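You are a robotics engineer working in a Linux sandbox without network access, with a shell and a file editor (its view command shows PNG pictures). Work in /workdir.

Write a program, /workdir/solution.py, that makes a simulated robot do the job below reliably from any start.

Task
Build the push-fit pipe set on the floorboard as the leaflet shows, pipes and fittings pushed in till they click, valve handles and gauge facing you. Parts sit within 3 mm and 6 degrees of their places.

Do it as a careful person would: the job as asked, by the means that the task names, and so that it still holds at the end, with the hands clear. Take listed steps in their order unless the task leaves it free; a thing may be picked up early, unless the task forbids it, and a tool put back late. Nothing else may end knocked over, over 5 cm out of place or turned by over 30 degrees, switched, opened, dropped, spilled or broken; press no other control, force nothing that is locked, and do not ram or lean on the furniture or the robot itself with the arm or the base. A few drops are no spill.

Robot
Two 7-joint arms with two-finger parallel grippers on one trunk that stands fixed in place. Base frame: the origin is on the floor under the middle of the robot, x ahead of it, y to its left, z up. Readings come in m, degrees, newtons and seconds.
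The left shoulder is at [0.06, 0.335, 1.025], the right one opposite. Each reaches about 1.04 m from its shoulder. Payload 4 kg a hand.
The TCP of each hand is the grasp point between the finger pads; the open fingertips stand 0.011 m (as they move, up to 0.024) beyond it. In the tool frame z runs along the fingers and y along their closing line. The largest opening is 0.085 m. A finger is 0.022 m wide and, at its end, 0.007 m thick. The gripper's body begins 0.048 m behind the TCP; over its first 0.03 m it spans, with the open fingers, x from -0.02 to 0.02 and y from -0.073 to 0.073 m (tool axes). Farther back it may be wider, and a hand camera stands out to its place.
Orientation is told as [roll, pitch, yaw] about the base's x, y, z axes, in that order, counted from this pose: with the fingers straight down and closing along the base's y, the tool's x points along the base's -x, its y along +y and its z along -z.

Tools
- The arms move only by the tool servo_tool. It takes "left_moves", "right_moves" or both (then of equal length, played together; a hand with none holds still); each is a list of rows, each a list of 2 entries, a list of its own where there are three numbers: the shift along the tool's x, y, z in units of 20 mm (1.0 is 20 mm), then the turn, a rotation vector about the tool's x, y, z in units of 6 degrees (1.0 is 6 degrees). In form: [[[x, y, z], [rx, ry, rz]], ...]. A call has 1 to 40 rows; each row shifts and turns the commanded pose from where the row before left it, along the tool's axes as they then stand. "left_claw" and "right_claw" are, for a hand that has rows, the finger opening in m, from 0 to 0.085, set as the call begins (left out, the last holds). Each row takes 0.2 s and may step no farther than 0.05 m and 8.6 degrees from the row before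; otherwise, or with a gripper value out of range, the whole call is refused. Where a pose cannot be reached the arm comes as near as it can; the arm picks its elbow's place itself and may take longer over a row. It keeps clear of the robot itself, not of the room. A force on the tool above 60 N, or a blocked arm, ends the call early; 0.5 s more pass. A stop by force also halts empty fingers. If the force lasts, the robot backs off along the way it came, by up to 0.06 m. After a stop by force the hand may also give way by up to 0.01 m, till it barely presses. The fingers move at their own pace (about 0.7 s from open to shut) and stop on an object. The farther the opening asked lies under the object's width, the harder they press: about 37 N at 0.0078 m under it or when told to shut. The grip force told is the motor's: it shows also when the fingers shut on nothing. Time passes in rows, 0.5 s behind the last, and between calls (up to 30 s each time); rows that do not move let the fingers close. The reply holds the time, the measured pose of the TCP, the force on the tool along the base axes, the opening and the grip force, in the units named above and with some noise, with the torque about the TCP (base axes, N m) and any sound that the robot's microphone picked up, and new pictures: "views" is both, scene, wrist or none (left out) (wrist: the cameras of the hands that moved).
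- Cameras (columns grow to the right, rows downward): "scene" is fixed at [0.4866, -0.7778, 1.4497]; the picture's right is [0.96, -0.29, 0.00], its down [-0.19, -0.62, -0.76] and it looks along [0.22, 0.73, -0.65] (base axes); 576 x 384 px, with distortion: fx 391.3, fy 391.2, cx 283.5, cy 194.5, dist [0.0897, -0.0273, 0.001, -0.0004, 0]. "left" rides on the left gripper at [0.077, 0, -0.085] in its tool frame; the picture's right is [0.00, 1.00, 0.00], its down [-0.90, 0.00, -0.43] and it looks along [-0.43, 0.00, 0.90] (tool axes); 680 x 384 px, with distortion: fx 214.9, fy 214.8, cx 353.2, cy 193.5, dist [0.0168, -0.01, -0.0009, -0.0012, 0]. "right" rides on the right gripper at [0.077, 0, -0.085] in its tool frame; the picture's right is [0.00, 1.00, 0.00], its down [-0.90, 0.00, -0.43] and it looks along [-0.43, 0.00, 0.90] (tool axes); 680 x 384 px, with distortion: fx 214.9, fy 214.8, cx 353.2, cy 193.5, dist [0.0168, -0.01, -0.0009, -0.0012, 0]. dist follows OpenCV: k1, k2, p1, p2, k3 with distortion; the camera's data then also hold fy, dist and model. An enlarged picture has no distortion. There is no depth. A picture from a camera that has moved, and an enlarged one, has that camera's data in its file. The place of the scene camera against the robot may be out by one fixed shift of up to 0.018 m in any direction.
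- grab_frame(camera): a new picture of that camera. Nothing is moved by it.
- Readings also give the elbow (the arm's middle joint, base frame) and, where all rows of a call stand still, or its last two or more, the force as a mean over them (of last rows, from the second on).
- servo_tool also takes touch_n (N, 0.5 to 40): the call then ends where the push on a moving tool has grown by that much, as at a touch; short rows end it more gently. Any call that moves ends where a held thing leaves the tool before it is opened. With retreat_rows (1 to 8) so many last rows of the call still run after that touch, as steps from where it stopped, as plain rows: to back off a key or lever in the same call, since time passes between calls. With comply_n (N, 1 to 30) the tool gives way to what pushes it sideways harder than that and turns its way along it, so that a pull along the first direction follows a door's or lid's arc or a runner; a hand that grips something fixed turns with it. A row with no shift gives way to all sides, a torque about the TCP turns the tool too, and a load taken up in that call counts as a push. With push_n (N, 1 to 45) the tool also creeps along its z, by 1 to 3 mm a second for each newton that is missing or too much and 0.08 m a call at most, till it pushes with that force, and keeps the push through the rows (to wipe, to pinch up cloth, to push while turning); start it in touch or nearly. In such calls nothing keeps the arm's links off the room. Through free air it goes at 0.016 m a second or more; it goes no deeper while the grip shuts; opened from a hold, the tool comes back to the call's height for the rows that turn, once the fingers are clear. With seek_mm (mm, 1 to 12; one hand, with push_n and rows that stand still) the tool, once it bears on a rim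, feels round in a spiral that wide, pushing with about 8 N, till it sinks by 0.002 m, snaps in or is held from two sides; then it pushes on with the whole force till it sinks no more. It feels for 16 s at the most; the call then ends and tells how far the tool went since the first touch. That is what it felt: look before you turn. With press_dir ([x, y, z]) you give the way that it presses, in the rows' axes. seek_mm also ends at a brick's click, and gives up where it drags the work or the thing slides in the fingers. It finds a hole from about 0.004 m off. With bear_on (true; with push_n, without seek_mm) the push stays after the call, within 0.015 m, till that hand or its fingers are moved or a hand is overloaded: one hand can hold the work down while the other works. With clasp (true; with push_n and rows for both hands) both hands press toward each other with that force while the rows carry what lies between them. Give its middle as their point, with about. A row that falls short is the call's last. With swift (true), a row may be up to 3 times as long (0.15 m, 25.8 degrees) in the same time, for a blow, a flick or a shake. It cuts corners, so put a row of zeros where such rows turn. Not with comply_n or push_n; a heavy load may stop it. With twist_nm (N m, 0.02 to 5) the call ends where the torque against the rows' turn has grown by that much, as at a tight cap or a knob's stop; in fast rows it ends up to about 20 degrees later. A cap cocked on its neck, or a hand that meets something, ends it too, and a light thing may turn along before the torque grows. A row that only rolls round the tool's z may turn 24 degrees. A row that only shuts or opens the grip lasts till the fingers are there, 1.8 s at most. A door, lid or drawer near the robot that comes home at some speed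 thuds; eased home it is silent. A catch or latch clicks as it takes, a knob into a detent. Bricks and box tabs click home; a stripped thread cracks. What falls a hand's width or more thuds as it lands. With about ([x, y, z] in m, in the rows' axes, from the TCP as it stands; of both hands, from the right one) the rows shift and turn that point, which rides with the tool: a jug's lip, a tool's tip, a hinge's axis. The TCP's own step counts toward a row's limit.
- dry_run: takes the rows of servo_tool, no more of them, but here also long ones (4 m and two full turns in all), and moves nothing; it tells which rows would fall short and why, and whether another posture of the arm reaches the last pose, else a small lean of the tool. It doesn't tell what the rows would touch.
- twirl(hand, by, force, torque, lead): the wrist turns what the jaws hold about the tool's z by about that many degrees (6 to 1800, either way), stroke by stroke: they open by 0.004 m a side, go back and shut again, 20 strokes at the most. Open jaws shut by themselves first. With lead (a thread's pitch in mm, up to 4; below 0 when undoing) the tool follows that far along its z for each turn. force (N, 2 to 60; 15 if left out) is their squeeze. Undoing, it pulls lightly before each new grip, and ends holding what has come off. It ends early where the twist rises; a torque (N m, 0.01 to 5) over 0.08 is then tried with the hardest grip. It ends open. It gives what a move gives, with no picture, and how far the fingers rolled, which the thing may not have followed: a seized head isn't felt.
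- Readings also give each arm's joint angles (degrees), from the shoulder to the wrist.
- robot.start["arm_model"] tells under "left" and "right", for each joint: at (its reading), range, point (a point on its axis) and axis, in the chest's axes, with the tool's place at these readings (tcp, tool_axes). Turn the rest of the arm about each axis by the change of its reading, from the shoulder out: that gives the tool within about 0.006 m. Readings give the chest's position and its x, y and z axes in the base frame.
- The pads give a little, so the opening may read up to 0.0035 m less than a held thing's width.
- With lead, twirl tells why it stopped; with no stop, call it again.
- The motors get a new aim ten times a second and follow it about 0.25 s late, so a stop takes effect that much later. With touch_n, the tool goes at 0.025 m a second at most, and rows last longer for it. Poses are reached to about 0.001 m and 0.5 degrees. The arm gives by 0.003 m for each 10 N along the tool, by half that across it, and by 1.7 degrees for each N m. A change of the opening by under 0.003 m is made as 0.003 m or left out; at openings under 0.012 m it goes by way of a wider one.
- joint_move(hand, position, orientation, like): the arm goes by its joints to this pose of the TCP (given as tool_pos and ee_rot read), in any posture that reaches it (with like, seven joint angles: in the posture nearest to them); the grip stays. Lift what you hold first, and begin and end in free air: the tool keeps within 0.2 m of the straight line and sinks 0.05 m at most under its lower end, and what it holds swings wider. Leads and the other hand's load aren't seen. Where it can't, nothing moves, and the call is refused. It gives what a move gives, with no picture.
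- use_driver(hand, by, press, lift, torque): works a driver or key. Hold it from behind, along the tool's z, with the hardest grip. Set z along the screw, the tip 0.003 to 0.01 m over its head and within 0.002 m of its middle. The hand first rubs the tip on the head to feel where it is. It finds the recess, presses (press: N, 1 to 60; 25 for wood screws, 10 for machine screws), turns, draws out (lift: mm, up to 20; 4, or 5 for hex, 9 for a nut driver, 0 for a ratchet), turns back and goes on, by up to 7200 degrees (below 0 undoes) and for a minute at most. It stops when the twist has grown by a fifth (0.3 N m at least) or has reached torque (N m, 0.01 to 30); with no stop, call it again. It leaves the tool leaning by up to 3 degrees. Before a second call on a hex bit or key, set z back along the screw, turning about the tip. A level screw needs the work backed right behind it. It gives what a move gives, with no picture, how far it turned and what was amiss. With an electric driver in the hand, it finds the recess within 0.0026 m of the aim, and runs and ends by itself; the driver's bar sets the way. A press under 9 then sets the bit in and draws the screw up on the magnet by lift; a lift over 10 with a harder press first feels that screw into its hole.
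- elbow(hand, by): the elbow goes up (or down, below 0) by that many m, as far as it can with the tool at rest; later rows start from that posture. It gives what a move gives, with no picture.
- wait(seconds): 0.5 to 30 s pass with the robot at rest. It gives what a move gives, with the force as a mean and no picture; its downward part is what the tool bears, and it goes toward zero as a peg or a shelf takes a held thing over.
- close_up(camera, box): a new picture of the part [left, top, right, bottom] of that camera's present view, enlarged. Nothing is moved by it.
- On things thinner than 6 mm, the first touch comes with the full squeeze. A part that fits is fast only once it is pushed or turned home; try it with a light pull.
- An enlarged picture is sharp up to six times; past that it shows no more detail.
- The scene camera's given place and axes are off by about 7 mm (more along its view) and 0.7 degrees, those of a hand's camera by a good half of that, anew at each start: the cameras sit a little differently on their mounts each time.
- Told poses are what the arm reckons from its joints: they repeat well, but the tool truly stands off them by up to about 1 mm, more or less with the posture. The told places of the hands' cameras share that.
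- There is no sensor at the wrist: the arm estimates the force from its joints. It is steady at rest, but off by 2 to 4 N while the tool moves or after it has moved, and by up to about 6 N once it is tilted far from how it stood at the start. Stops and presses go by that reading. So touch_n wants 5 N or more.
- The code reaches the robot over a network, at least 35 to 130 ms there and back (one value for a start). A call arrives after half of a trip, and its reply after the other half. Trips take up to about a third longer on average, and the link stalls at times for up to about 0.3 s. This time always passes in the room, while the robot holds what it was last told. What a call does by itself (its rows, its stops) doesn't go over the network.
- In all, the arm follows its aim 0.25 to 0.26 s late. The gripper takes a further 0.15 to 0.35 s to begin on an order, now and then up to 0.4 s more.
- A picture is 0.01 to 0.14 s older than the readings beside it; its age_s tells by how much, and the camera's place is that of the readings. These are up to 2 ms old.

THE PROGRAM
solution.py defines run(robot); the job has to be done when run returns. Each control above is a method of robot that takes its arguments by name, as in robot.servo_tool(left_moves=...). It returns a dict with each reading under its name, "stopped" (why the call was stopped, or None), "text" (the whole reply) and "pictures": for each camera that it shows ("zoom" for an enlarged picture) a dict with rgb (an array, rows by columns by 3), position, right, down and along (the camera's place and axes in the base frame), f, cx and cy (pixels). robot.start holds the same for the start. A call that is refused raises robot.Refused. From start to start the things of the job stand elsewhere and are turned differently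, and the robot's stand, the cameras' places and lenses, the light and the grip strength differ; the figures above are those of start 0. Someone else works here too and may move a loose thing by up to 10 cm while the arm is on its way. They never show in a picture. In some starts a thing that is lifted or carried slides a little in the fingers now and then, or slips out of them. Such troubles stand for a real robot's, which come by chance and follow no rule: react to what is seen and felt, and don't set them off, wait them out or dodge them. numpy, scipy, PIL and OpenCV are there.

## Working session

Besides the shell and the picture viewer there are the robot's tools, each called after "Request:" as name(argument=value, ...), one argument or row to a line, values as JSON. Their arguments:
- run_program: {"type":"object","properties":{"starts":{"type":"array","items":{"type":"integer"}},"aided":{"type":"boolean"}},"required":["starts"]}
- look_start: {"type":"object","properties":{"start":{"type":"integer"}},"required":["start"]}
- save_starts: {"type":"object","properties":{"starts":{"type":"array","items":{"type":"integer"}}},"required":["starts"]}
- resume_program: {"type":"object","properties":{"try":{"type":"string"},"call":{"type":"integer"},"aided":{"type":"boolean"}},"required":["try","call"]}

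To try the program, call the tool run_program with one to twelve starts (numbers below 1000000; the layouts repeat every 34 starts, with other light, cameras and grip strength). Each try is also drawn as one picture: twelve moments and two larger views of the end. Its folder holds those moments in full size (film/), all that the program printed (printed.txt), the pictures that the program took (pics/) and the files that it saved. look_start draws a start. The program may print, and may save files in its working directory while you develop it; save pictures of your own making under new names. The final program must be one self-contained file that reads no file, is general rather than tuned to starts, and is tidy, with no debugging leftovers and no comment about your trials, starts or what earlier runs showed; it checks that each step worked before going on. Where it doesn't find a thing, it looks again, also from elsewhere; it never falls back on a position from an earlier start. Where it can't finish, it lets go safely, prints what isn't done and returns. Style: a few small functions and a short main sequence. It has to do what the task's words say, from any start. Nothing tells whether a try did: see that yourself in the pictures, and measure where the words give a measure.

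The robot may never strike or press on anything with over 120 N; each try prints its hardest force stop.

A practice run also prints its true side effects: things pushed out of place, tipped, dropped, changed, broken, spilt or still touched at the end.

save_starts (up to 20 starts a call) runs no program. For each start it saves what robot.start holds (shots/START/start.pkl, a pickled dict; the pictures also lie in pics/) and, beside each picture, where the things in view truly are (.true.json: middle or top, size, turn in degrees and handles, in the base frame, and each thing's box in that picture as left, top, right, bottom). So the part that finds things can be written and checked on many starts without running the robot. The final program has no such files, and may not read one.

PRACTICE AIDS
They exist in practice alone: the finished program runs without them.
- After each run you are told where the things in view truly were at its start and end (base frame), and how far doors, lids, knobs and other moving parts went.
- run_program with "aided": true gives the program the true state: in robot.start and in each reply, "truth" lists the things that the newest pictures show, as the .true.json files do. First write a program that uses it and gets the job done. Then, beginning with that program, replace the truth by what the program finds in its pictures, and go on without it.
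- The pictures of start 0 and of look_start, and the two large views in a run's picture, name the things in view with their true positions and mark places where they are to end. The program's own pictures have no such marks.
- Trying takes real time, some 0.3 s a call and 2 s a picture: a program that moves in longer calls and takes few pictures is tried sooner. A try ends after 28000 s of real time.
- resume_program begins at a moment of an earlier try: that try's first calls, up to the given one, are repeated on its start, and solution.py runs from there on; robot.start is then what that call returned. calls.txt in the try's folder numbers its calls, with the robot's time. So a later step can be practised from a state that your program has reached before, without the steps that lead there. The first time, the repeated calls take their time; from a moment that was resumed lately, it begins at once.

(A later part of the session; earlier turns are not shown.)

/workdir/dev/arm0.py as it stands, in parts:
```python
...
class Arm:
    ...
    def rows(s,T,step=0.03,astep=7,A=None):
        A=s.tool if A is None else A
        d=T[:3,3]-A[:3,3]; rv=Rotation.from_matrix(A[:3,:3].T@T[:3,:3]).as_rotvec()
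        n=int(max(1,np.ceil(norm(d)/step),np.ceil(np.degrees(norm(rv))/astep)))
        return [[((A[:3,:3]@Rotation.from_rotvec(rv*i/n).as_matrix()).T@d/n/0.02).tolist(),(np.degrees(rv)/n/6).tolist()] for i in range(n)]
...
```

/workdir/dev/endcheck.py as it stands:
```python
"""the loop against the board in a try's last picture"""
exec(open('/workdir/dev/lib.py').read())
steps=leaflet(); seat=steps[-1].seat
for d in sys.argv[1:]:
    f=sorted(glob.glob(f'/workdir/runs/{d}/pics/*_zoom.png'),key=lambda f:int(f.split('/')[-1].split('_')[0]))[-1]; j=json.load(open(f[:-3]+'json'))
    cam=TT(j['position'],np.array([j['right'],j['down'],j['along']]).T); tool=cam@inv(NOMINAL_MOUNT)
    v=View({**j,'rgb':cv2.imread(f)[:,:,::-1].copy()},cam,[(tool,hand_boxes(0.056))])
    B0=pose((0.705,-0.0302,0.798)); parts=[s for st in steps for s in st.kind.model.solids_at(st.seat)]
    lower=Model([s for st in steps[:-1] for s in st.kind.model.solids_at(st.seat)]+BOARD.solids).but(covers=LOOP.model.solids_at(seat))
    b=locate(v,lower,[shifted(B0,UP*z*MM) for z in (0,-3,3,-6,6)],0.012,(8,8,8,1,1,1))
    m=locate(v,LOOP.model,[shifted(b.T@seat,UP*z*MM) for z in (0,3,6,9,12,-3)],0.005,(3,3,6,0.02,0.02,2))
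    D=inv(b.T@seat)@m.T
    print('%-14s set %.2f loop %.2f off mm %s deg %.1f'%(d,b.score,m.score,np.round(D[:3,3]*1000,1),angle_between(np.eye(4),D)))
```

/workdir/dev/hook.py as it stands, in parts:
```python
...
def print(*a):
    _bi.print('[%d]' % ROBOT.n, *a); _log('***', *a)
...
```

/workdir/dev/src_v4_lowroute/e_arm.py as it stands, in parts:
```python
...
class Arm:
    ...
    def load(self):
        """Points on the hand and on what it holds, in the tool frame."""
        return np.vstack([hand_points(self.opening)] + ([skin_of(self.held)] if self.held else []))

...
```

View /workdir/pics/m.png

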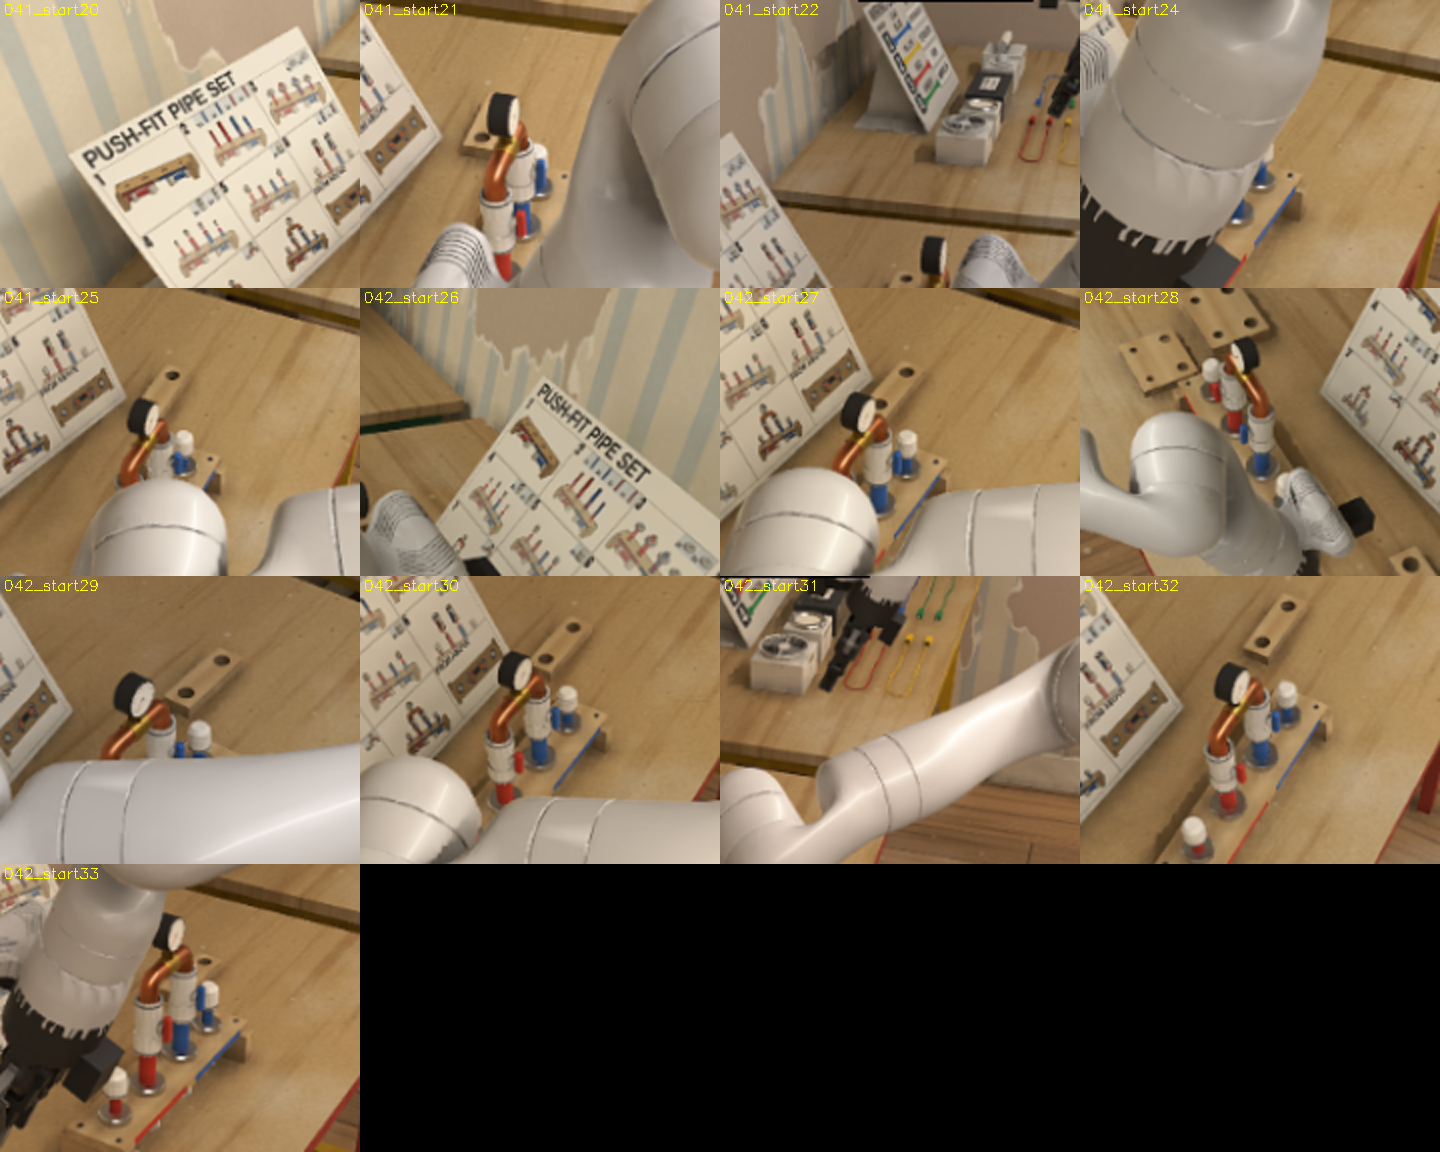

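```bash
cd /workdir && python - <<'E'
import cv2,numpy as np,glob,json
ds=['041_start20','041_start22','041_start24','042_start26']; rows=[]
for d in ds:
    a=cv2.imread(sorted(glob.glob(f'runs/{d}/film/*'))[-1])[:384]
    fs=sorted(glob.glob(f'runs/{d}/pics/*_zoom.png'),key=lambda f:int(f.split('/')[-1].split('_')[0]))
    b=cv2.imread(fs[-3])[:384,:680]; cv2.putText(a,d,(3,14),0,0.5,(0,255,255),1); rows.append(np.hstack([a,b]))
cv2.imwrite('pics/m.png',np.vstack(rows))
E
```

```text
(no output)
```

View /workdir/pics/m.png

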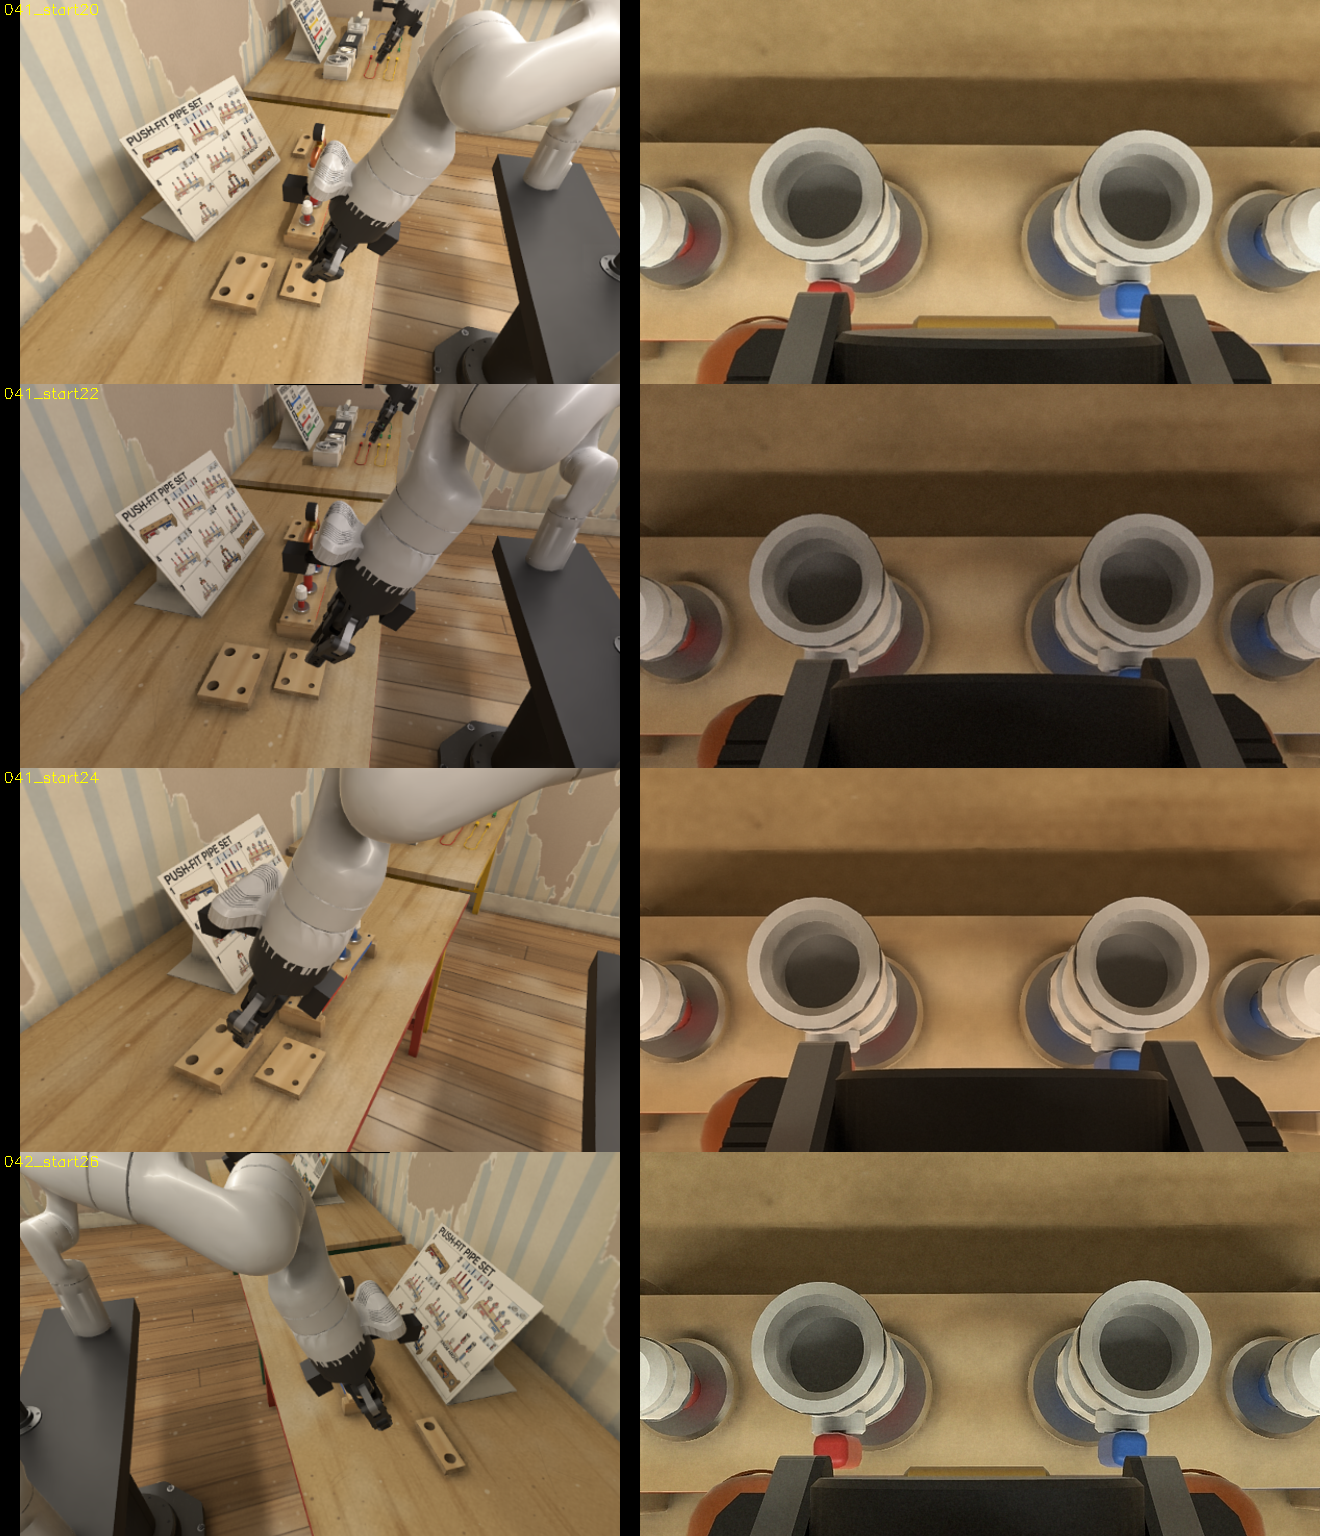

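```bash
cd /workdir && python - <<'E'
import cv2,numpy as np,glob,json
def pics(d): return sorted(glob.glob(f'runs/{d}/pics/*_zoom.png'),key=lambda f:int(f.split('/')[-1].split('_')[0]))
def cam(f): return json.load(open(f[:-3]+'json'))
for f in pics('041_start24')[-6:]: print(f[-12:],cam(f)['position'],cam(f)['right'])
fs=pics('042_start27'); sel=[f for f in fs if cam(f)['position'][1]<-0.33 and int(f.split('/')[-1][:3])>300 and cam(f)['position'][0]<0.7][:7]
for f in sel: print(f[-12:],cam(f)['position'],cam(f)['f'])
ims=[]
for f in [pics('041_start24')[-6]]+sel:
    im=cv2.imread(f)[:384,:680].copy(); cv2.putText(im,f[9:16]+' '+f[-12:],(3,14),0,0.5,(0,255,255),1); ims.append(cv2.resize(im,(544,307)))
cv2.imwrite('pics/m.png',np.vstack([np.hstack(ims[i:i+2]) for i in range(0,8,2)]))
E
```

```text
439_zoom.png [0.769, -0.3363, 1.0706] [-0.0033, -1.0, 0.0032]
441_zoom.png [0.8349, -0.331, 1.0073] [0.0078, -1.0, -0.0056]
448_zoom.png [0.6716, -0.0308, 1.1533] [0.0008, -1.0, 0.0007]
449_zoom.png [0.6718, -0.0308, 1.1532] [0.0006, -1.0, 0.001]
451_zoom.png [0.7185, -0.0306, 1.1471] [0.0057, -1.0, -0.003]
459_zoom.png [0.718, -0.0326, 1.166] [-0.0019, -1.0, -0.0042]
334_zoom.png [0.6119, -0.3861, 1.0607] 422.8
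337_zoom.png [0.6815, -0.3869, 0.9237] 880.9
359_zoom.png [0.5355, -0.4432, 1.0623] 426.4
362_zoom.png [0.6295, -0.4471, 0.9181] 871.0
370_zoom.png [0.5379, -0.4442, 1.0613] 426.2
372_zoom.png [0.6364, -0.4126, 1.0606] 969.9
374_zoom.png [0.5761, -0.5332, 1.0607] 964.8
```

View /workdir/pics/m.png

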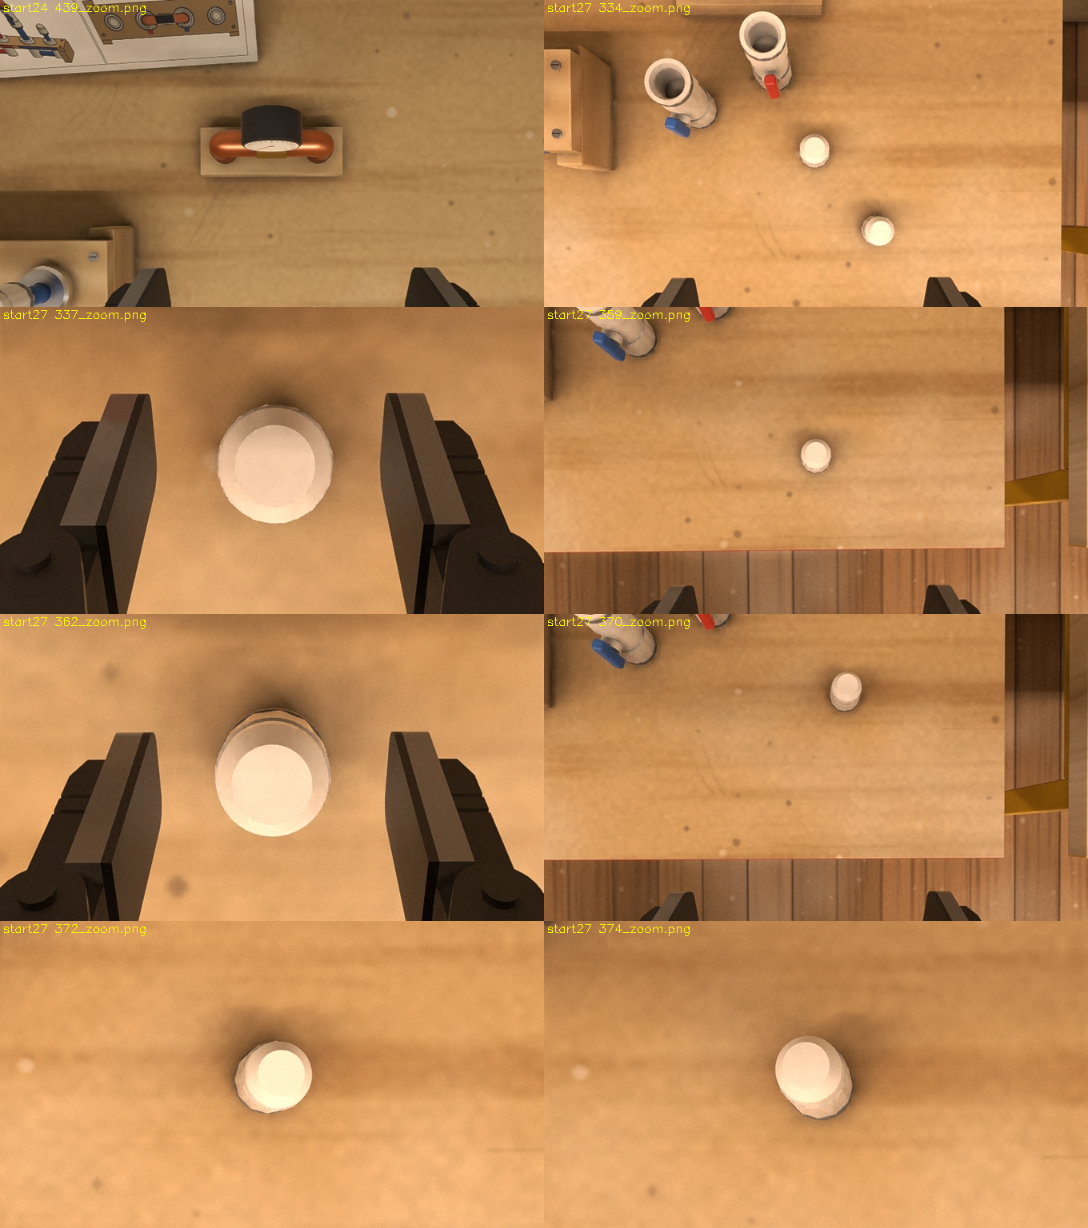

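Request:
run_program(
  starts=[5001,5004,5007,5010,5013,5016,5019,5022,5025,5028],
  aided=false,
)

```text
start 5001: the program ran to its end; ended at 781 s after 437 calls; force stops 0; side effects: none; picture: runs/043_start5001/film.png
truly, at the start (base frame, m): thin pipe collar middle [0.58, 0.281, 0.745], turned -114.0 degrees; thin pipe insert middle [0.642, 0.267, 0.762], turned -90.0 degrees; wide pipe collar middle [0.564, -0.185, 0.745], turned -77.0 degrees; wide pipe insert middle [0.698, 0.197, 0.762], turned -90.0 degrees; wide pipe collar middle [0.757, 0.394, 0.745], turned -88.0 degrees; wide pipe insert middle [0.698, 0.267, 0.762], turned -90.0 degrees; thin pipe collar middle [0.641, -0.273, 0.745], turned -58.0 degrees; thin pipe insert middle [0.642, 0.197, 0.762], turned -90.0 degrees; thin red pipe middle [0.775, 0.225, 0.79], turned -90.0 degrees; push-fit stop end middle [0.559, -0.303, 0.755], turned -117.0 degrees; wide red pipe middle [0.835, 0.315, 0.802], turned -90.0 degrees; red service valve middle [0.827, -0.216, 0.776], turned -78.0 degrees; wide blue pipe middle [0.835, 0.225, 0.802], turned -90.0 degrees; blue service valve middle [0.728, -0.278, 0.776], turned -109.0 degrees; thin blue pipe middle [0.775, 0.315, 0.79], turned -90.0 degrees; push-fit stop end middle [0.662, -0.408, 0.755], turned -119.0 degrees
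truly, at the end (base frame, m): thin pipe collar middle [0.705, 0.088, 0.803], turned -128.0 degrees; thin pipe insert middle [0.705, -0.148, 0.84], turned -89.0 degrees; wide pipe collar middle [0.705, 0.013, 0.803], turned -75.0 degrees; wide pipe insert middle [0.705, 0.013, 0.864], turned -87.0 degrees; wide pipe collar middle [0.705, -0.074, 0.803], turned -82.0 degrees; wide pipe insert middle [0.705, -0.073, 0.864], turned -89.0 degrees; thin pipe collar middle [0.705, -0.148, 0.803], turned -43.0 degrees; thin pipe insert middle [0.705, 0.088, 0.84], turned -93.0 degrees; thin red pipe middle [0.705, 0.088, 0.808], turned -90.0 degrees; push-fit stop end middle [0.705, 0.088, 0.85], turned -117.0 degrees; wide red pipe middle [0.705, 0.013, 0.82], turned -90.0 degrees; red service valve middle [0.698, 0.013, 0.891], turned -90.0 degrees; wide blue pipe middle [0.705, -0.073, 0.82], turned -90.0 degrees; blue service valve middle [0.698, -0.073, 0.891], turned -90.0 degrees; thin blue pipe middle [0.705, -0.148, 0.808], turned -74.0 degrees; push-fit stop end middle [0.705, -0.148, 0.85], turned -119.0 degrees
the wide collar slipped out of the fingers
the pipe set is built

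start 5004: the program ran to its end; ended at 740 s after 428 calls; force stops 0; side effects: none; picture: runs/043_start5004/film.png
truly, at the start (base frame, m): thin pipe collar middle [0.715, 0.331, 0.745], turned -127.0 degrees; thin pipe insert middle [0.642, 0.267, 0.762], turned -90.0 degrees; wide pipe collar middle [0.741, -0.24, 0.745], turned -92.0 degrees; wide pipe insert middle [0.698, 0.197, 0.762], turned -90.0 degrees; wide pipe collar middle [0.565, 0.29, 0.745], turned -85.0 degrees; wide pipe insert middle [0.698, 0.267, 0.762], turned -90.0 degrees; thin pipe collar middle [0.609, -0.239, 0.745], turned -72.0 degrees; thin pipe insert middle [0.642, 0.197, 0.762], turned -90.0 degrees; thin red pipe middle [0.775, 0.225, 0.79], turned -90.0 degrees; push-fit stop end middle [0.665, -0.393, 0.755], turned -58.0 degrees; wide red pipe middle [0.835, 0.315, 0.802], turned -90.0 degrees; red service valve middle [0.741, -0.362, 0.776], turned -90.0 degrees; wide blue pipe middle [0.835, 0.225, 0.802], turned -90.0 degrees; blue service valve middle [0.809, -0.151, 0.776], turned -85.0 degrees; thin blue pipe middle [0.775, 0.315, 0.79], turned -90.0 degrees; push-fit stop end middle [0.74, -0.465, 0.755], turned -104.0 degrees
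truly, at the end (base frame, m): thin pipe collar middle [0.705, 0.088, 0.803], turned -173.0 degrees; thin pipe insert middle [0.705, -0.148, 0.84], turned -90.0 degrees; wide pipe collar middle [0.705, 0.013, 0.803], turned -151.0 degrees; wide pipe insert middle [0.705, 0.013, 0.864], turned -87.0 degrees; wide pipe collar middle [0.705, -0.073, 0.803], turned -84.0 degrees; wide pipe insert middle [0.705, -0.073, 0.864], turned -90.0 degrees; thin pipe collar middle [0.705, -0.148, 0.803], turned -57.0 degrees; thin pipe insert middle [0.705, 0.088, 0.84], turned -90.0 degrees; thin red pipe middle [0.705, 0.088, 0.808], turned -90.0 degrees; push-fit stop end middle [0.705, -0.148, 0.85], turned -32.0 degrees; wide red pipe middle [0.705, 0.013, 0.82], turned -90.0 degrees; red service valve middle [0.698, 0.013, 0.891], turned -91.0 degrees; wide blue pipe middle [0.705, -0.073, 0.82], turned -90.0 degrees; blue service valve middle [0.698, -0.073, 0.891], turned -89.0 degrees; thin blue pipe middle [0.705, -0.148, 0.808], turned -90.0 degrees; push-fit stop end middle [0.705, 0.088, 0.85], turned -105.0 degrees
the right hand does not see the stop end where it was
the pipe set is built

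start 5007: the program ran to its end; ended at 714 s after 427 calls; force stops 0; side effects: none; picture: runs/043_start5007/film.png
truly, at the start (base frame, m): thin pipe collar middle [0.736, 0.38, 0.745], turned -109.0 degrees; thin pipe insert middle [0.642, 0.267, 0.762], turned -90.0 degrees; wide pipe collar middle [0.677, -0.238, 0.745], turned -85.0 degrees; wide pipe insert middle [0.698, 0.197, 0.762], turned -90.0 degrees; wide pipe collar middle [0.577, 0.311, 0.745], turned -91.0 degrees; wide pipe insert middle [0.698, 0.267, 0.762], turned -90.0 degrees; thin pipe collar middle [0.606, -0.238, 0.745], turned -118.0 degrees; thin pipe insert middle [0.642, 0.197, 0.762], turned -90.0 degrees; thin red pipe middle [0.775, 0.225, 0.79], turned -90.0 degrees; push-fit stop end middle [0.562, -0.403, 0.755], turned -59.0 degrees; wide red pipe middle [0.835, 0.315, 0.802], turned -90.0 degrees; red service valve middle [0.758, -0.336, 0.776], turned -85.0 degrees; wide blue pipe middle [0.835, 0.225, 0.802], turned -90.0 degrees; blue service valve middle [0.63, -0.132, 0.776], turned -82.0 degrees; thin blue pipe middle [0.775, 0.315, 0.79], turned -90.0 degrees; push-fit stop end middle [0.68, -0.395, 0.755], turned -61.0 degrees
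truly, at the end (base frame, m): thin pipe collar middle [0.705, 0.088, 0.803], turned -122.0 degrees; thin pipe insert middle [0.705, -0.149, 0.84], turned -89.0 degrees; wide pipe collar middle [0.704, 0.013, 0.803], turned -145.0 degrees; wide pipe insert middle [0.705, 0.013, 0.864], turned -91.0 degrees; wide pipe collar middle [0.704, -0.073, 0.803], turned -91.0 degrees; wide pipe insert middle [0.705, -0.073, 0.864], turned -90.0 degrees; thin pipe collar middle [0.705, -0.148, 0.803], turned -125.0 degrees; thin pipe insert middle [0.705, 0.088, 0.84], turned -90.0 degrees; thin red pipe middle [0.705, 0.088, 0.808], turned -90.0 degrees; push-fit stop end middle [0.705, -0.148, 0.85], turned -59.0 degrees; wide red pipe middle [0.705, 0.013, 0.82], turned -90.0 degrees; red service valve middle [0.698, 0.013, 0.891], turned -91.0 degrees; wide blue pipe middle [0.705, -0.073, 0.82], turned -90.0 degrees; blue service valve middle [0.698, -0.073, 0.891], turned -90.0 degrees; thin blue pipe middle [0.705, -0.148, 0.808], turned -90.0 degrees; push-fit stop end middle [0.705, 0.088, 0.85], turned -61.0 degrees
the right hand does not see the thin collar where it was
the pipe set is built

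start 5010: the program ran to its end; ended at 764 s after 422 calls; force stops 0; side effects: none; picture: runs/043_start5010/film.png
truly, at the start (base frame, m): thin pipe collar middle [0.763, 0.394, 0.745], turned -112.0 degrees; thin pipe insert middle [0.642, 0.267, 0.762], turned -90.0 degrees; wide pipe collar middle [0.665, -0.25, 0.745], turned -92.0 degrees; wide pipe insert middle [0.698, 0.197, 0.762], turned -90.0 degrees; wide pipe collar middle [0.623, 0.316, 0.745], turned -96.0 degrees; wide pipe insert middle [0.698, 0.267, 0.762], turned -90.0 degrees; thin pipe collar middle [0.579, -0.25, 0.745], turned -98.0 degrees; thin pipe insert middle [0.642, 0.197, 0.762], turned -90.0 degrees; thin red pipe middle [0.775, 0.225, 0.79], turned -90.0 degrees; push-fit stop end middle [0.569, -0.374, 0.755], turned -97.0 degrees; wide red pipe middle [0.835, 0.315, 0.802], turned -90.0 degrees; red service valve middle [0.751, -0.349, 0.776], turned -123.0 degrees; wide blue pipe middle [0.835, 0.225, 0.802], turned -90.0 degrees; blue service valve middle [0.784, -0.239, 0.776], turned -91.0 degrees; thin blue pipe middle [0.775, 0.315, 0.79], turned -90.0 degrees; push-fit stop end middle [0.656, -0.411, 0.755], turned -124.0 degrees
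truly, at the end (base frame, m): thin pipe collar middle [0.705, -0.148, 0.803], turned -113.0 degrees; thin pipe insert middle [0.705, -0.148, 0.84], turned -91.0 degrees; wide pipe collar middle [0.705, 0.013, 0.803], turned -122.0 degrees; wide pipe insert middle [0.705, 0.013, 0.864], turned -96.0 degrees; wide pipe collar middle [0.705, -0.073, 0.803], turned -51.0 degrees; wide pipe insert middle [0.705, -0.073, 0.864], turned -94.0 degrees; thin pipe collar middle [0.705, 0.088, 0.803], turned -103.0 degrees; thin pipe insert middle [0.705, 0.087, 0.84], turned -88.0 degrees; thin red pipe middle [0.705, 0.088, 0.808], turned -90.0 degrees; push-fit stop end middle [0.705, 0.088, 0.85], turned -98.0 degrees; wide red pipe middle [0.705, 0.013, 0.82], turned -90.0 degrees; red service valve middle [0.698, 0.013, 0.891], turned -88.0 degrees; wide blue pipe middle [0.705, -0.073, 0.82], turned -90.0 degrees; blue service valve middle [0.698, -0.073, 0.891], turned -89.0 degrees; thin blue pipe middle [0.705, -0.148, 0.808], turned -112.0 degrees; push-fit stop end middle [0.705, -0.148, 0.85], turned -116.0 degrees
the right hand does not see the stop end where it was
the pipe set is built

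start 5013: the program ran to its end; ended at 792 s after 472 calls; force stops 0; side effects: none; picture: runs/043_start5013/film.png
truly, at the start (base frame, m): thin pipe collar middle [0.696, 0.327, 0.745], turned -60.0 degrees; thin pipe insert middle [0.642, 0.267, 0.762], turned -90.0 degrees; wide pipe collar middle [0.66, -0.219, 0.745], turned -57.0 degrees; wide pipe insert middle [0.698, 0.197, 0.762], turned -90.0 degrees; wide pipe collar middle [0.571, 0.32, 0.745], turned -116.0 degrees; wide pipe insert middle [0.698, 0.267, 0.762], turned -90.0 degrees; thin pipe collar middle [0.596, -0.304, 0.745], turned -79.0 degrees; thin pipe insert middle [0.642, 0.197, 0.762], turned -90.0 degrees; thin red pipe middle [0.775, 0.225, 0.79], turned -90.0 degrees; push-fit stop end middle [0.617, -0.411, 0.755], turned -123.0 degrees; wide red pipe middle [0.835, 0.315, 0.802], turned -90.0 degrees; red service valve middle [0.7, -0.365, 0.776], turned -87.0 degrees; wide blue pipe middle [0.835, 0.225, 0.802], turned -90.0 degrees; blue service valve middle [0.79, -0.2, 0.776], turned -60.0 degrees; thin blue pipe middle [0.775, 0.315, 0.79], turned -90.0 degrees; push-fit stop end middle [0.676, -0.463, 0.755], turned -109.0 degrees
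truly, at the end (base frame, m): thin pipe collar middle [0.705, 0.088, 0.803], turned -136.0 degrees; wide pipe collar middle [0.705, 0.013, 0.803], turned -117.0 degrees; wide pipe collar middle [0.705, -0.073, 0.803], turned -81.0 degrees; thin pipe collar middle [0.705, -0.148, 0.803], turned -63.0 degrees; thin pipe insert middle [0.705, 0.088, 0.84], turned -91.0 degrees; push-fit stop end middle [0.705, 0.088, 0.85], turned -138.0 degrees; wide red pipe middle [0.705, 0.013, 0.82], turned -91.0 degrees; red service valve middle [0.698, 0.013, 0.891], turned -90.0 degrees; wide blue pipe middle [0.705, -0.073, 0.82], turned -97.0 degrees; blue service valve middle [0.698, -0.073, 0.891], turned -94.0 degrees; thin blue pipe middle [0.705, -0.148, 0.808], turned -106.0 degrees; push-fit stop end middle [0.705, -0.148, 0.85], turned -109.0 degrees; copper test loop middle [0.705, -0.031, 0.961], turned -90.0 degrees
the left hand does not see the wide collar where it was
the left hand did not get the wide insert in
the left hand did not get the wide insert in
the left hand did not get the wide insert in
the pipe set is built

start 5016: the program ran to its end; ended at 783 s after 436 calls; force stops 0; side effects: none; picture: runs/043_start5016/film.png
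truly, at the start (base frame, m): thin pipe collar middle [0.706, 0.339, 0.745], turned -78.0 degrees; thin pipe insert middle [0.642, 0.267, 0.762], turned -90.0 degrees; wide pipe collar middle [0.558, -0.136, 0.745], turned -91.0 degrees; wide pipe insert middle [0.698, 0.197, 0.762], turned -90.0 degrees; wide pipe collar middle [0.566, 0.321, 0.745], turned -71.0 degrees; wide pipe insert middle [0.698, 0.267, 0.762], turned -90.0 degrees; thin pipe collar middle [0.634, -0.312, 0.745], turned -113.0 degrees; thin pipe insert middle [0.642, 0.197, 0.762], turned -90.0 degrees; thin red pipe middle [0.775, 0.225, 0.79], turned -90.0 degrees; push-fit stop end middle [0.737, -0.329, 0.755], turned -122.0 degrees; wide red pipe middle [0.835, 0.315, 0.802], turned -90.0 degrees; red service valve middle [0.822, -0.225, 0.776], turned -104.0 degrees; wide blue pipe middle [0.835, 0.225, 0.802], turned -90.0 degrees; blue service valve middle [0.738, -0.227, 0.776], turned -63.0 degrees; thin blue pipe middle [0.775, 0.315, 0.79], turned -90.0 degrees; push-fit stop end middle [0.591, -0.392, 0.755], turned -119.0 degrees
truly, at the end (base frame, m): thin pipe collar middle [0.705, 0.088, 0.803], turned -77.0 degrees; thin pipe insert middle [0.705, -0.148, 0.84], turned -90.0 degrees; wide pipe collar middle [0.705, 0.013, 0.803], turned -91.0 degrees; wide pipe insert middle [0.705, 0.013, 0.864], turned -91.0 degrees; wide pipe collar middle [0.705, -0.074, 0.803], turned -71.0 degrees; wide pipe insert middle [0.705, -0.073, 0.864], turned -90.0 degrees; thin pipe collar middle [0.705, -0.148, 0.803], turned -98.0 degrees; thin pipe insert middle [0.705, 0.088, 0.84], turned -90.0 degrees; thin red pipe middle [0.705, 0.088, 0.808], turned -90.0 degrees; push-fit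 stop end middle [0.705, 0.088, 0.85], turned -122.0 degrees; wide red pipe middle [0.705, 0.013, 0.82], turned -90.0 degrees; red service valve middle [0.698, 0.012, 0.891], turned -87.0 degrees; wide blue pipe middle [0.705, -0.073, 0.82], turned -90.0 degrees; blue service valve middle [0.698, -0.073, 0.891], turned -90.0 degrees; thin blue pipe middle [0.705, -0.148, 0.808], turned -90.0 degrees; push-fit stop end middle [0.705, -0.148, 0.85], turned -119.0 degrees
the pipe set is built

start 5019: the program ran to its end; ended at 705 s after 412 calls; force stops 0; side effects: none; picture: runs/043_start5019/film.png
truly, at the start (base frame, m): thin pipe collar middle [0.694, 0.39, 0.745], turned -72.0 degrees; thin pipe insert middle [0.642, 0.267, 0.762], turned -90.0 degrees; wide pipe collar middle [0.579, -0.137, 0.745], turned -95.0 degrees; wide pipe insert middle [0.698, 0.197, 0.762], turned -90.0 degrees; wide pipe collar middle [0.567, 0.278, 0.745], turned -61.0 degrees; wide pipe insert middle [0.698, 0.267, 0.762], turned -90.0 degrees; thin pipe collar middle [0.556, -0.333, 0.745], turned -104.0 degrees; thin pipe insert middle [0.642, 0.197, 0.762], turned -90.0 degrees; thin red pipe middle [0.775, 0.225, 0.79], turned -90.0 degrees; push-fit stop end middle [0.604, -0.398, 0.755], turned -72.0 degrees; wide red pipe middle [0.835, 0.315, 0.802], turned -90.0 degrees; red service valve middle [0.695, -0.333, 0.776], turned -97.0 degrees; wide blue pipe middle [0.835, 0.225, 0.802], turned -90.0 degrees; blue service valve middle [0.701, -0.243, 0.776], turned -104.0 degrees; thin blue pipe middle [0.775, 0.315, 0.79], turned -90.0 degrees; push-fit stop end middle [0.721, -0.419, 0.755], turned -72.0 degrees
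truly, at the end (base frame, m): thin pipe collar middle [0.705, 0.087, 0.803], turned -88.0 degrees; wide pipe collar middle [0.705, -0.073, 0.803], turned -96.0 degrees; wide pipe collar middle [0.705, 0.013, 0.803], turned -61.0 degrees; thin pipe collar middle [0.705, -0.148, 0.803], turned -90.0 degrees; thin pipe insert middle [0.705, 0.088, 0.84], turned -90.0 degrees; push-fit stop end middle [0.705, 0.088, 0.85], turned -73.0 degrees; wide red pipe middle [0.705, 0.013, 0.82], turned -90.0 degrees; red service valve middle [0.698, 0.013, 0.891], turned -90.0 degrees; wide blue pipe middle [0.705, -0.073, 0.82], turned -90.0 degrees; blue service valve middle [0.698, -0.073, 0.891], turned -92.0 degrees; thin blue pipe middle [0.705, -0.148, 0.808], turned -90.0 degrees; push-fit stop end middle [0.705, -0.148, 0.85], turned -103.0 degrees; copper test loop middle [0.705, -0.031, 0.961], turned -90.0 degrees
the pipe set is built

start 5022: the program ran to its end; ended at 732 s after 424 calls; force stops 0; side effects: none; picture: runs/043_start5022/film.png
truly, at the start (base frame, m): thin pipe collar middle [0.668, 0.335, 0.745], turned -63.0 degrees; thin pipe insert middle [0.642, 0.267, 0.762], turned -90.0 degrees; wide pipe collar middle [0.577, -0.246, 0.745], turned -93.0 degrees; wide pipe insert middle [0.698, 0.197, 0.762], turned -90.0 degrees; wide pipe collar middle [0.582, 0.3, 0.745], turned -76.0 degrees; wide pipe insert middle [0.698, 0.267, 0.762], turned -90.0 degrees; thin pipe collar middle [0.615, -0.314, 0.745], turned -91.0 degrees; thin pipe insert middle [0.642, 0.197, 0.762], turned -90.0 degrees; thin red pipe middle [0.775, 0.225, 0.79], turned -90.0 degrees; push-fit stop end middle [0.61, -0.399, 0.755],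 turned -63.0 degrees; wide red pipe middle [0.835, 0.315, 0.802], turned -90.0 degrees; red service valve middle [0.718, -0.321, 0.776], turned -90.0 degrees; wide blue pipe middle [0.835, 0.225, 0.802], turned -90.0 degrees; blue service valve middle [0.63, -0.162, 0.776], turned -85.0 degrees; thin blue pipe middle [0.775, 0.315, 0.79], turned -90.0 degrees; push-fit stop end middle [0.752, -0.376, 0.755], turned -103.0 degrees
truly, at the end (base frame, m): thin pipe collar middle [0.705, 0.088, 0.803], turned -33.0 degrees; thin pipe insert middle [0.705, -0.148, 0.84], turned -90.0 degrees; wide pipe collar middle [0.705, 0.013, 0.803], turned -93.0 degrees; wide pipe insert middle [0.705, 0.013, 0.864], turned -90.0 degrees; wide pipe collar middle [0.705, -0.074, 0.803], turned -48.0 degrees; wide pipe insert middle [0.705, -0.073, 0.864], turned -90.0 degrees; thin pipe collar middle [0.705, -0.148, 0.803], turned -76.0 degrees; thin pipe insert middle [0.705, 0.088, 0.84], turned -92.0 degrees; thin red pipe middle [0.705, 0.088, 0.808], turned -90.0 degrees; push-fit stop end middle [0.705, -0.148, 0.85], turned -63.0 degrees; wide red pipe middle [0.705, 0.013, 0.82], turned -90.0 degrees; red service valve middle [0.698, 0.013, 0.891], turned -92.0 degrees; wide blue pipe middle [0.705, -0.073, 0.82], turned -90.0 degrees; blue service valve middle [0.698, -0.073, 0.891], turned -91.0 degrees; thin blue pipe middle [0.705, -0.148, 0.808], turned -89.0 degrees; push-fit stop end middle [0.705, 0.088, 0.85], turned -163.0 degrees
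the left hand does not see the wide collar where it was
the pipe set is built

start 5025: the program ran to its end; ended at 917 s after 520 calls; force stops 0; side effects: none; picture: runs/043_start5025/film.png
truly, at the start (base frame, m): thin pipe collar middle [0.721, 0.402, 0.745], turned -86.0 degrees; thin pipe insert middle [0.642, 0.267, 0.762], turned -90.0 degrees; wide pipe collar middle [0.563, -0.238, 0.745], turned -62.0 degrees; wide pipe insert middle [0.698, 0.197, 0.762], turned -90.0 degrees; wide pipe collar middle [0.575, 0.281, 0.745], turned -102.0 degrees; wide pipe insert middle [0.698, 0.267, 0.762], turned -90.0 degrees; thin pipe collar middle [0.6, -0.34, 0.745], turned -86.0 degrees; thin pipe insert middle [0.642, 0.197, 0.762], turned -90.0 degrees; thin red pipe middle [0.775, 0.225, 0.79], turned -90.0 degrees; push-fit stop end middle [0.671, -0.389, 0.755], turned -97.0 degrees; wide red pipe middle [0.835, 0.315, 0.802], turned -90.0 degrees; red service valve middle [0.741, -0.351, 0.776], turned -84.0 degrees; wide blue pipe middle [0.835, 0.225, 0.802], turned -90.0 degrees; blue service valve middle [0.707, -0.276, 0.776], turned -104.0 degrees; thin blue pipe middle [0.775, 0.315, 0.79], turned -90.0 degrees; push-fit stop end middle [0.598, -0.447, 0.755], turned -82.0 degrees
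truly, at the end (base frame, m): thin pipe collar middle [0.705, 0.088, 0.803], turned -101.0 degrees; wide pipe collar middle [0.705, 0.013, 0.803], turned -64.0 degrees; wide pipe collar middle [0.705, -0.074, 0.803], turned -138.0 degrees; thin pipe collar middle [0.705, -0.148, 0.803], turned -71.0 degrees; thin pipe insert middle [0.705, 0.088, 0.84], turned -90.0 degrees; push-fit stop end middle [0.705, 0.088, 0.85], turned -97.0 degrees; wide red pipe middle [0.705, 0.013, 0.82], turned -90.0 degrees; red service valve middle [0.698, 0.013, 0.891], turned -90.0 degrees; wide blue pipe middle [0.705, -0.073, 0.82], turned -90.0 degrees; blue service valve middle [0.698, -0.073, 0.891], turned -90.0 degrees; thin blue pipe middle [0.705, -0.148, 0.808], turned -89.0 degrees; push-fit stop end middle [0.705, -0.148, 0.85], turned 58.0 degrees; copper test loop middle [0.705, -0.031, 0.961], turned -90.0 degrees
the wide collar slipped out of the fingers
the left hand does not see the wide collar where it was
the stop end slipped out of the fingers
the pipe set is built

start 5028: the program ran to its end; ended at 719 s after 409 calls; force stops 0; side effects: none; picture: runs/043_start5028/film.png
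truly, at the start (base frame, m): thin pipe collar middle [0.765, 0.383, 0.745], turned -85.0 degrees; thin pipe insert middle [0.642, 0.267, 0.762], turned -90.0 degrees; wide pipe collar middle [0.571, -0.22, 0.745], turned -125.0 degrees; wide pipe insert middle [0.698, 0.197, 0.762], turned -90.0 degrees; wide pipe collar middle [0.626, 0.387, 0.745], turned -109.0 degrees; wide pipe insert middle [0.698, 0.267, 0.762], turned -90.0 degrees; thin pipe collar middle [0.648, -0.36, 0.745], turned -72.0 degrees; thin pipe insert middle [0.642, 0.197, 0.762], turned -90.0 degrees; thin red pipe middle [0.775, 0.225, 0.79], turned -90.0 degrees; push-fit stop end middle [0.596, -0.425, 0.755], turned -91.0 degrees; wide red pipe middle [0.835, 0.315, 0.802], turned -90.0 degrees; red service valve middle [0.765, -0.339, 0.776], turned -110.0 degrees; wide blue pipe middle [0.835, 0.225, 0.802], turned -90.0 degrees; blue service valve middle [0.754, -0.258, 0.776], turned -97.0 degrees; thin blue pipe middle [0.775, 0.315, 0.79], turned -90.0 degrees; push-fit stop end middle [0.69, -0.467, 0.755], turned -91.0 degrees
truly, at the end (base frame, m): thin pipe collar middle [0.705, -0.148, 0.803], turned -40.0 degrees; thin pipe insert middle [0.705, -0.148, 0.84], turned -86.0 degrees; wide pipe collar middle [0.705, 0.013, 0.803], turned -126.0 degrees; wide pipe insert middle [0.705, 0.013, 0.864], turned -91.0 degrees; wide pipe collar middle [0.705, -0.073, 0.803], turned -109.0 degrees; wide pipe insert middle [0.705, -0.073, 0.864], turned -90.0 degrees; thin pipe collar middle [0.705, 0.088, 0.803], turned -88.0 degrees; thin pipe insert middle [0.705, 0.088, 0.84], turned -91.0 degrees; thin red pipe middle [0.705, 0.088, 0.808], turned -90.0 degrees; push-fit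 stop end middle [0.705, 0.088, 0.85], turned -32.0 degrees; wide red pipe middle [0.705, 0.013, 0.82], turned -90.0 degrees; red service valve middle [0.698, 0.013, 0.891], turned -90.0 degrees; wide blue pipe middle [0.705, -0.073, 0.82], turned -90.0 degrees; blue service valve middle [0.698, -0.073, 0.891], turned -90.0 degrees; thin blue pipe middle [0.705, -0.148, 0.808], turned -91.0 degrees; push-fit stop end middle [0.705, -0.148, 0.85], turned -92.0 degrees
the pipe set is built
```

```bash
cd /workdir && export OMP_NUM_THREADS=1 OPENBLAS_NUM_THREADS=1 && python dev/endcheck.py $(ls runs | grep ^043_) && python - <<'E'
import cv2,numpy as np,glob,json
def pics(d): return sorted(glob.glob(f'runs/{d}/pics/*_zoom.png'),key=lambda f:int(f.split('/')[-1].split('_')[0]))
def cam(f): return json.load(open(f[:-3]+'json'))
for f in pics('043_start5013'):
    n=int(f.split('/')[-1].split('_')[0])
    if 255<n<385: print(n,cam(f)['position'],cam(f)['f'],end=' | ')
E
```

```text
043_start5001  set 0.70 loop 0.91 off mm [-0.6 -0.1 -0.5] deg 0.6
043_start5004  set 0.79 loop 0.82 off mm [-0.4 -0.2 -0.1] deg 0.2
043_start5007  set 0.79 loop 0.83 off mm [-0.5 -0.2 -0.1] deg 0.0
043_start5010  set 0.80 loop 0.89 off mm [-0.4  0.1  0.9] deg 0.0
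043_start5013  set 0.77 loop 0.85 off mm [-0.6 -0.1  0.1] deg 0.5
043_start5016  set 0.69 loop 0.85 off mm [-0.3 -0.2 -0.6] deg 0.1
043_start5019  set 0.72 loop 0.84 off mm [-0.4 -0.3 -0.9] deg 0.0
043_start5022  set 0.78 loop 0.81 off mm [-0.5 -0.4 -0.1] deg 0.2
043_start5025  set 0.77 loop 0.86 off mm [-0.8 -0.2  0.3] deg 0.4
043_start5028  set 0.76 loop 0.88 off mm [-0.5 -0.2  0.4] deg 0.0
259 [0.5889, 0.1978, 1.0709] 413.5 | 262 [0.6739, 0.1971, 0.9289] 803.7 | 270 [0.6913, 0.0891, 1.0287] 1283.5 | 271 [0.6914, 0.0891, 1.0286] 1126.1 | 273 [0.7357, 0.0876, 1.024] 1283.5 | 278 [0.7349, 0.0877, 1.0067] 801.2 | 282 [0.6433, 0.1985, 1.0706] 415.5 | 285 [0.7299, 0.1976, 0.9284] 803.7 | 292 [0.691, 0.0131, 1.0536] 1104.2 | 293 [0.691, 0.0132, 1.0536] 1134.4 | 295 [0.7402, 0.0117, 1.0484] 1100.9 | 301 [0.697, 0.017, 1.053] 1088.8 | 302 [0.697, 0.0169, 1.053] 1134.4 | 304 [0.7354, -0.0055, 1.0475] 1088.8 | 309 [0.6965, 0.0127, 1.0522] 1100.9 | 310 [0.6965, 0.0127, 1.0524] 1125.2 | 312 [0.7415, 0.0125, 1.047] 1088.8 | 319 [0.7264, 0.3905, 0.9226] 1088.8 | 325 [0.6634, 0.4508, 1.0698] 312.3 | 327 [0.6052, 0.3323, 1.0707] 314.2 | 329 [0.6658, 0.4514, 1.0698] 944.6 | 331 [0.606, 0.332, 1.0709] 947.8 | 333 [0.6791, 0.3932, 0.9245] 796.3 | 341 [0.646, 0.014, 1.0569] 1092.2 | 342 [0.6461, 0.0142, 1.057] 1209.2 | 344 [0.6939, 0.0138, 1.0512] 1104.2 | 349 [0.6939, 0.0132, 1.0343] 796.5 | 351 [0.6426, 0.2684, 1.0709] 415.5 | 353 [0.6739, 0.3288, 1.0701] 963.1 | 355 [0.6132, 0.2097, 1.0705] 964.8 | 359 [0.7052, 0.2664, 0.9342] 803.7 | 366 [0.666, -0.0729, 1.0569] 1108.8 | 367 [0.6661, -0.0727, 1.0569] 1180.1 | 369 [0.7126, -0.0726, 1.0527] 1108.8 | 374 [0.7118, -0.0728, 1.0352] 804.9 | 376 [0.5884, 0.2688, 1.0702] 413.5 | 379 [0.6301, 0.268, 0.9314] 796.3 | 
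```

```bash
cd /workdir && python - <<'E'
import cv2,numpy as np,glob,json
ims=[]
for n in (282,285,292,295,301,304,309,312,319,341,349,374):
    f=f'runs/043_start5013/pics/{n}_zoom.png'
    im=cv2.imread(f)[:384,148:532].copy(); cv2.putText(im,str(n),(3,14),0,0.5,(0,255,255),1); ims.append(cv2.resize(im,(340,340)))
cv2.imwrite('pics/m.png',np.vstack([np.hstack(ims[i:i+4]) for i in range(0,12,4)]))
E
```

```text
(no output)
```

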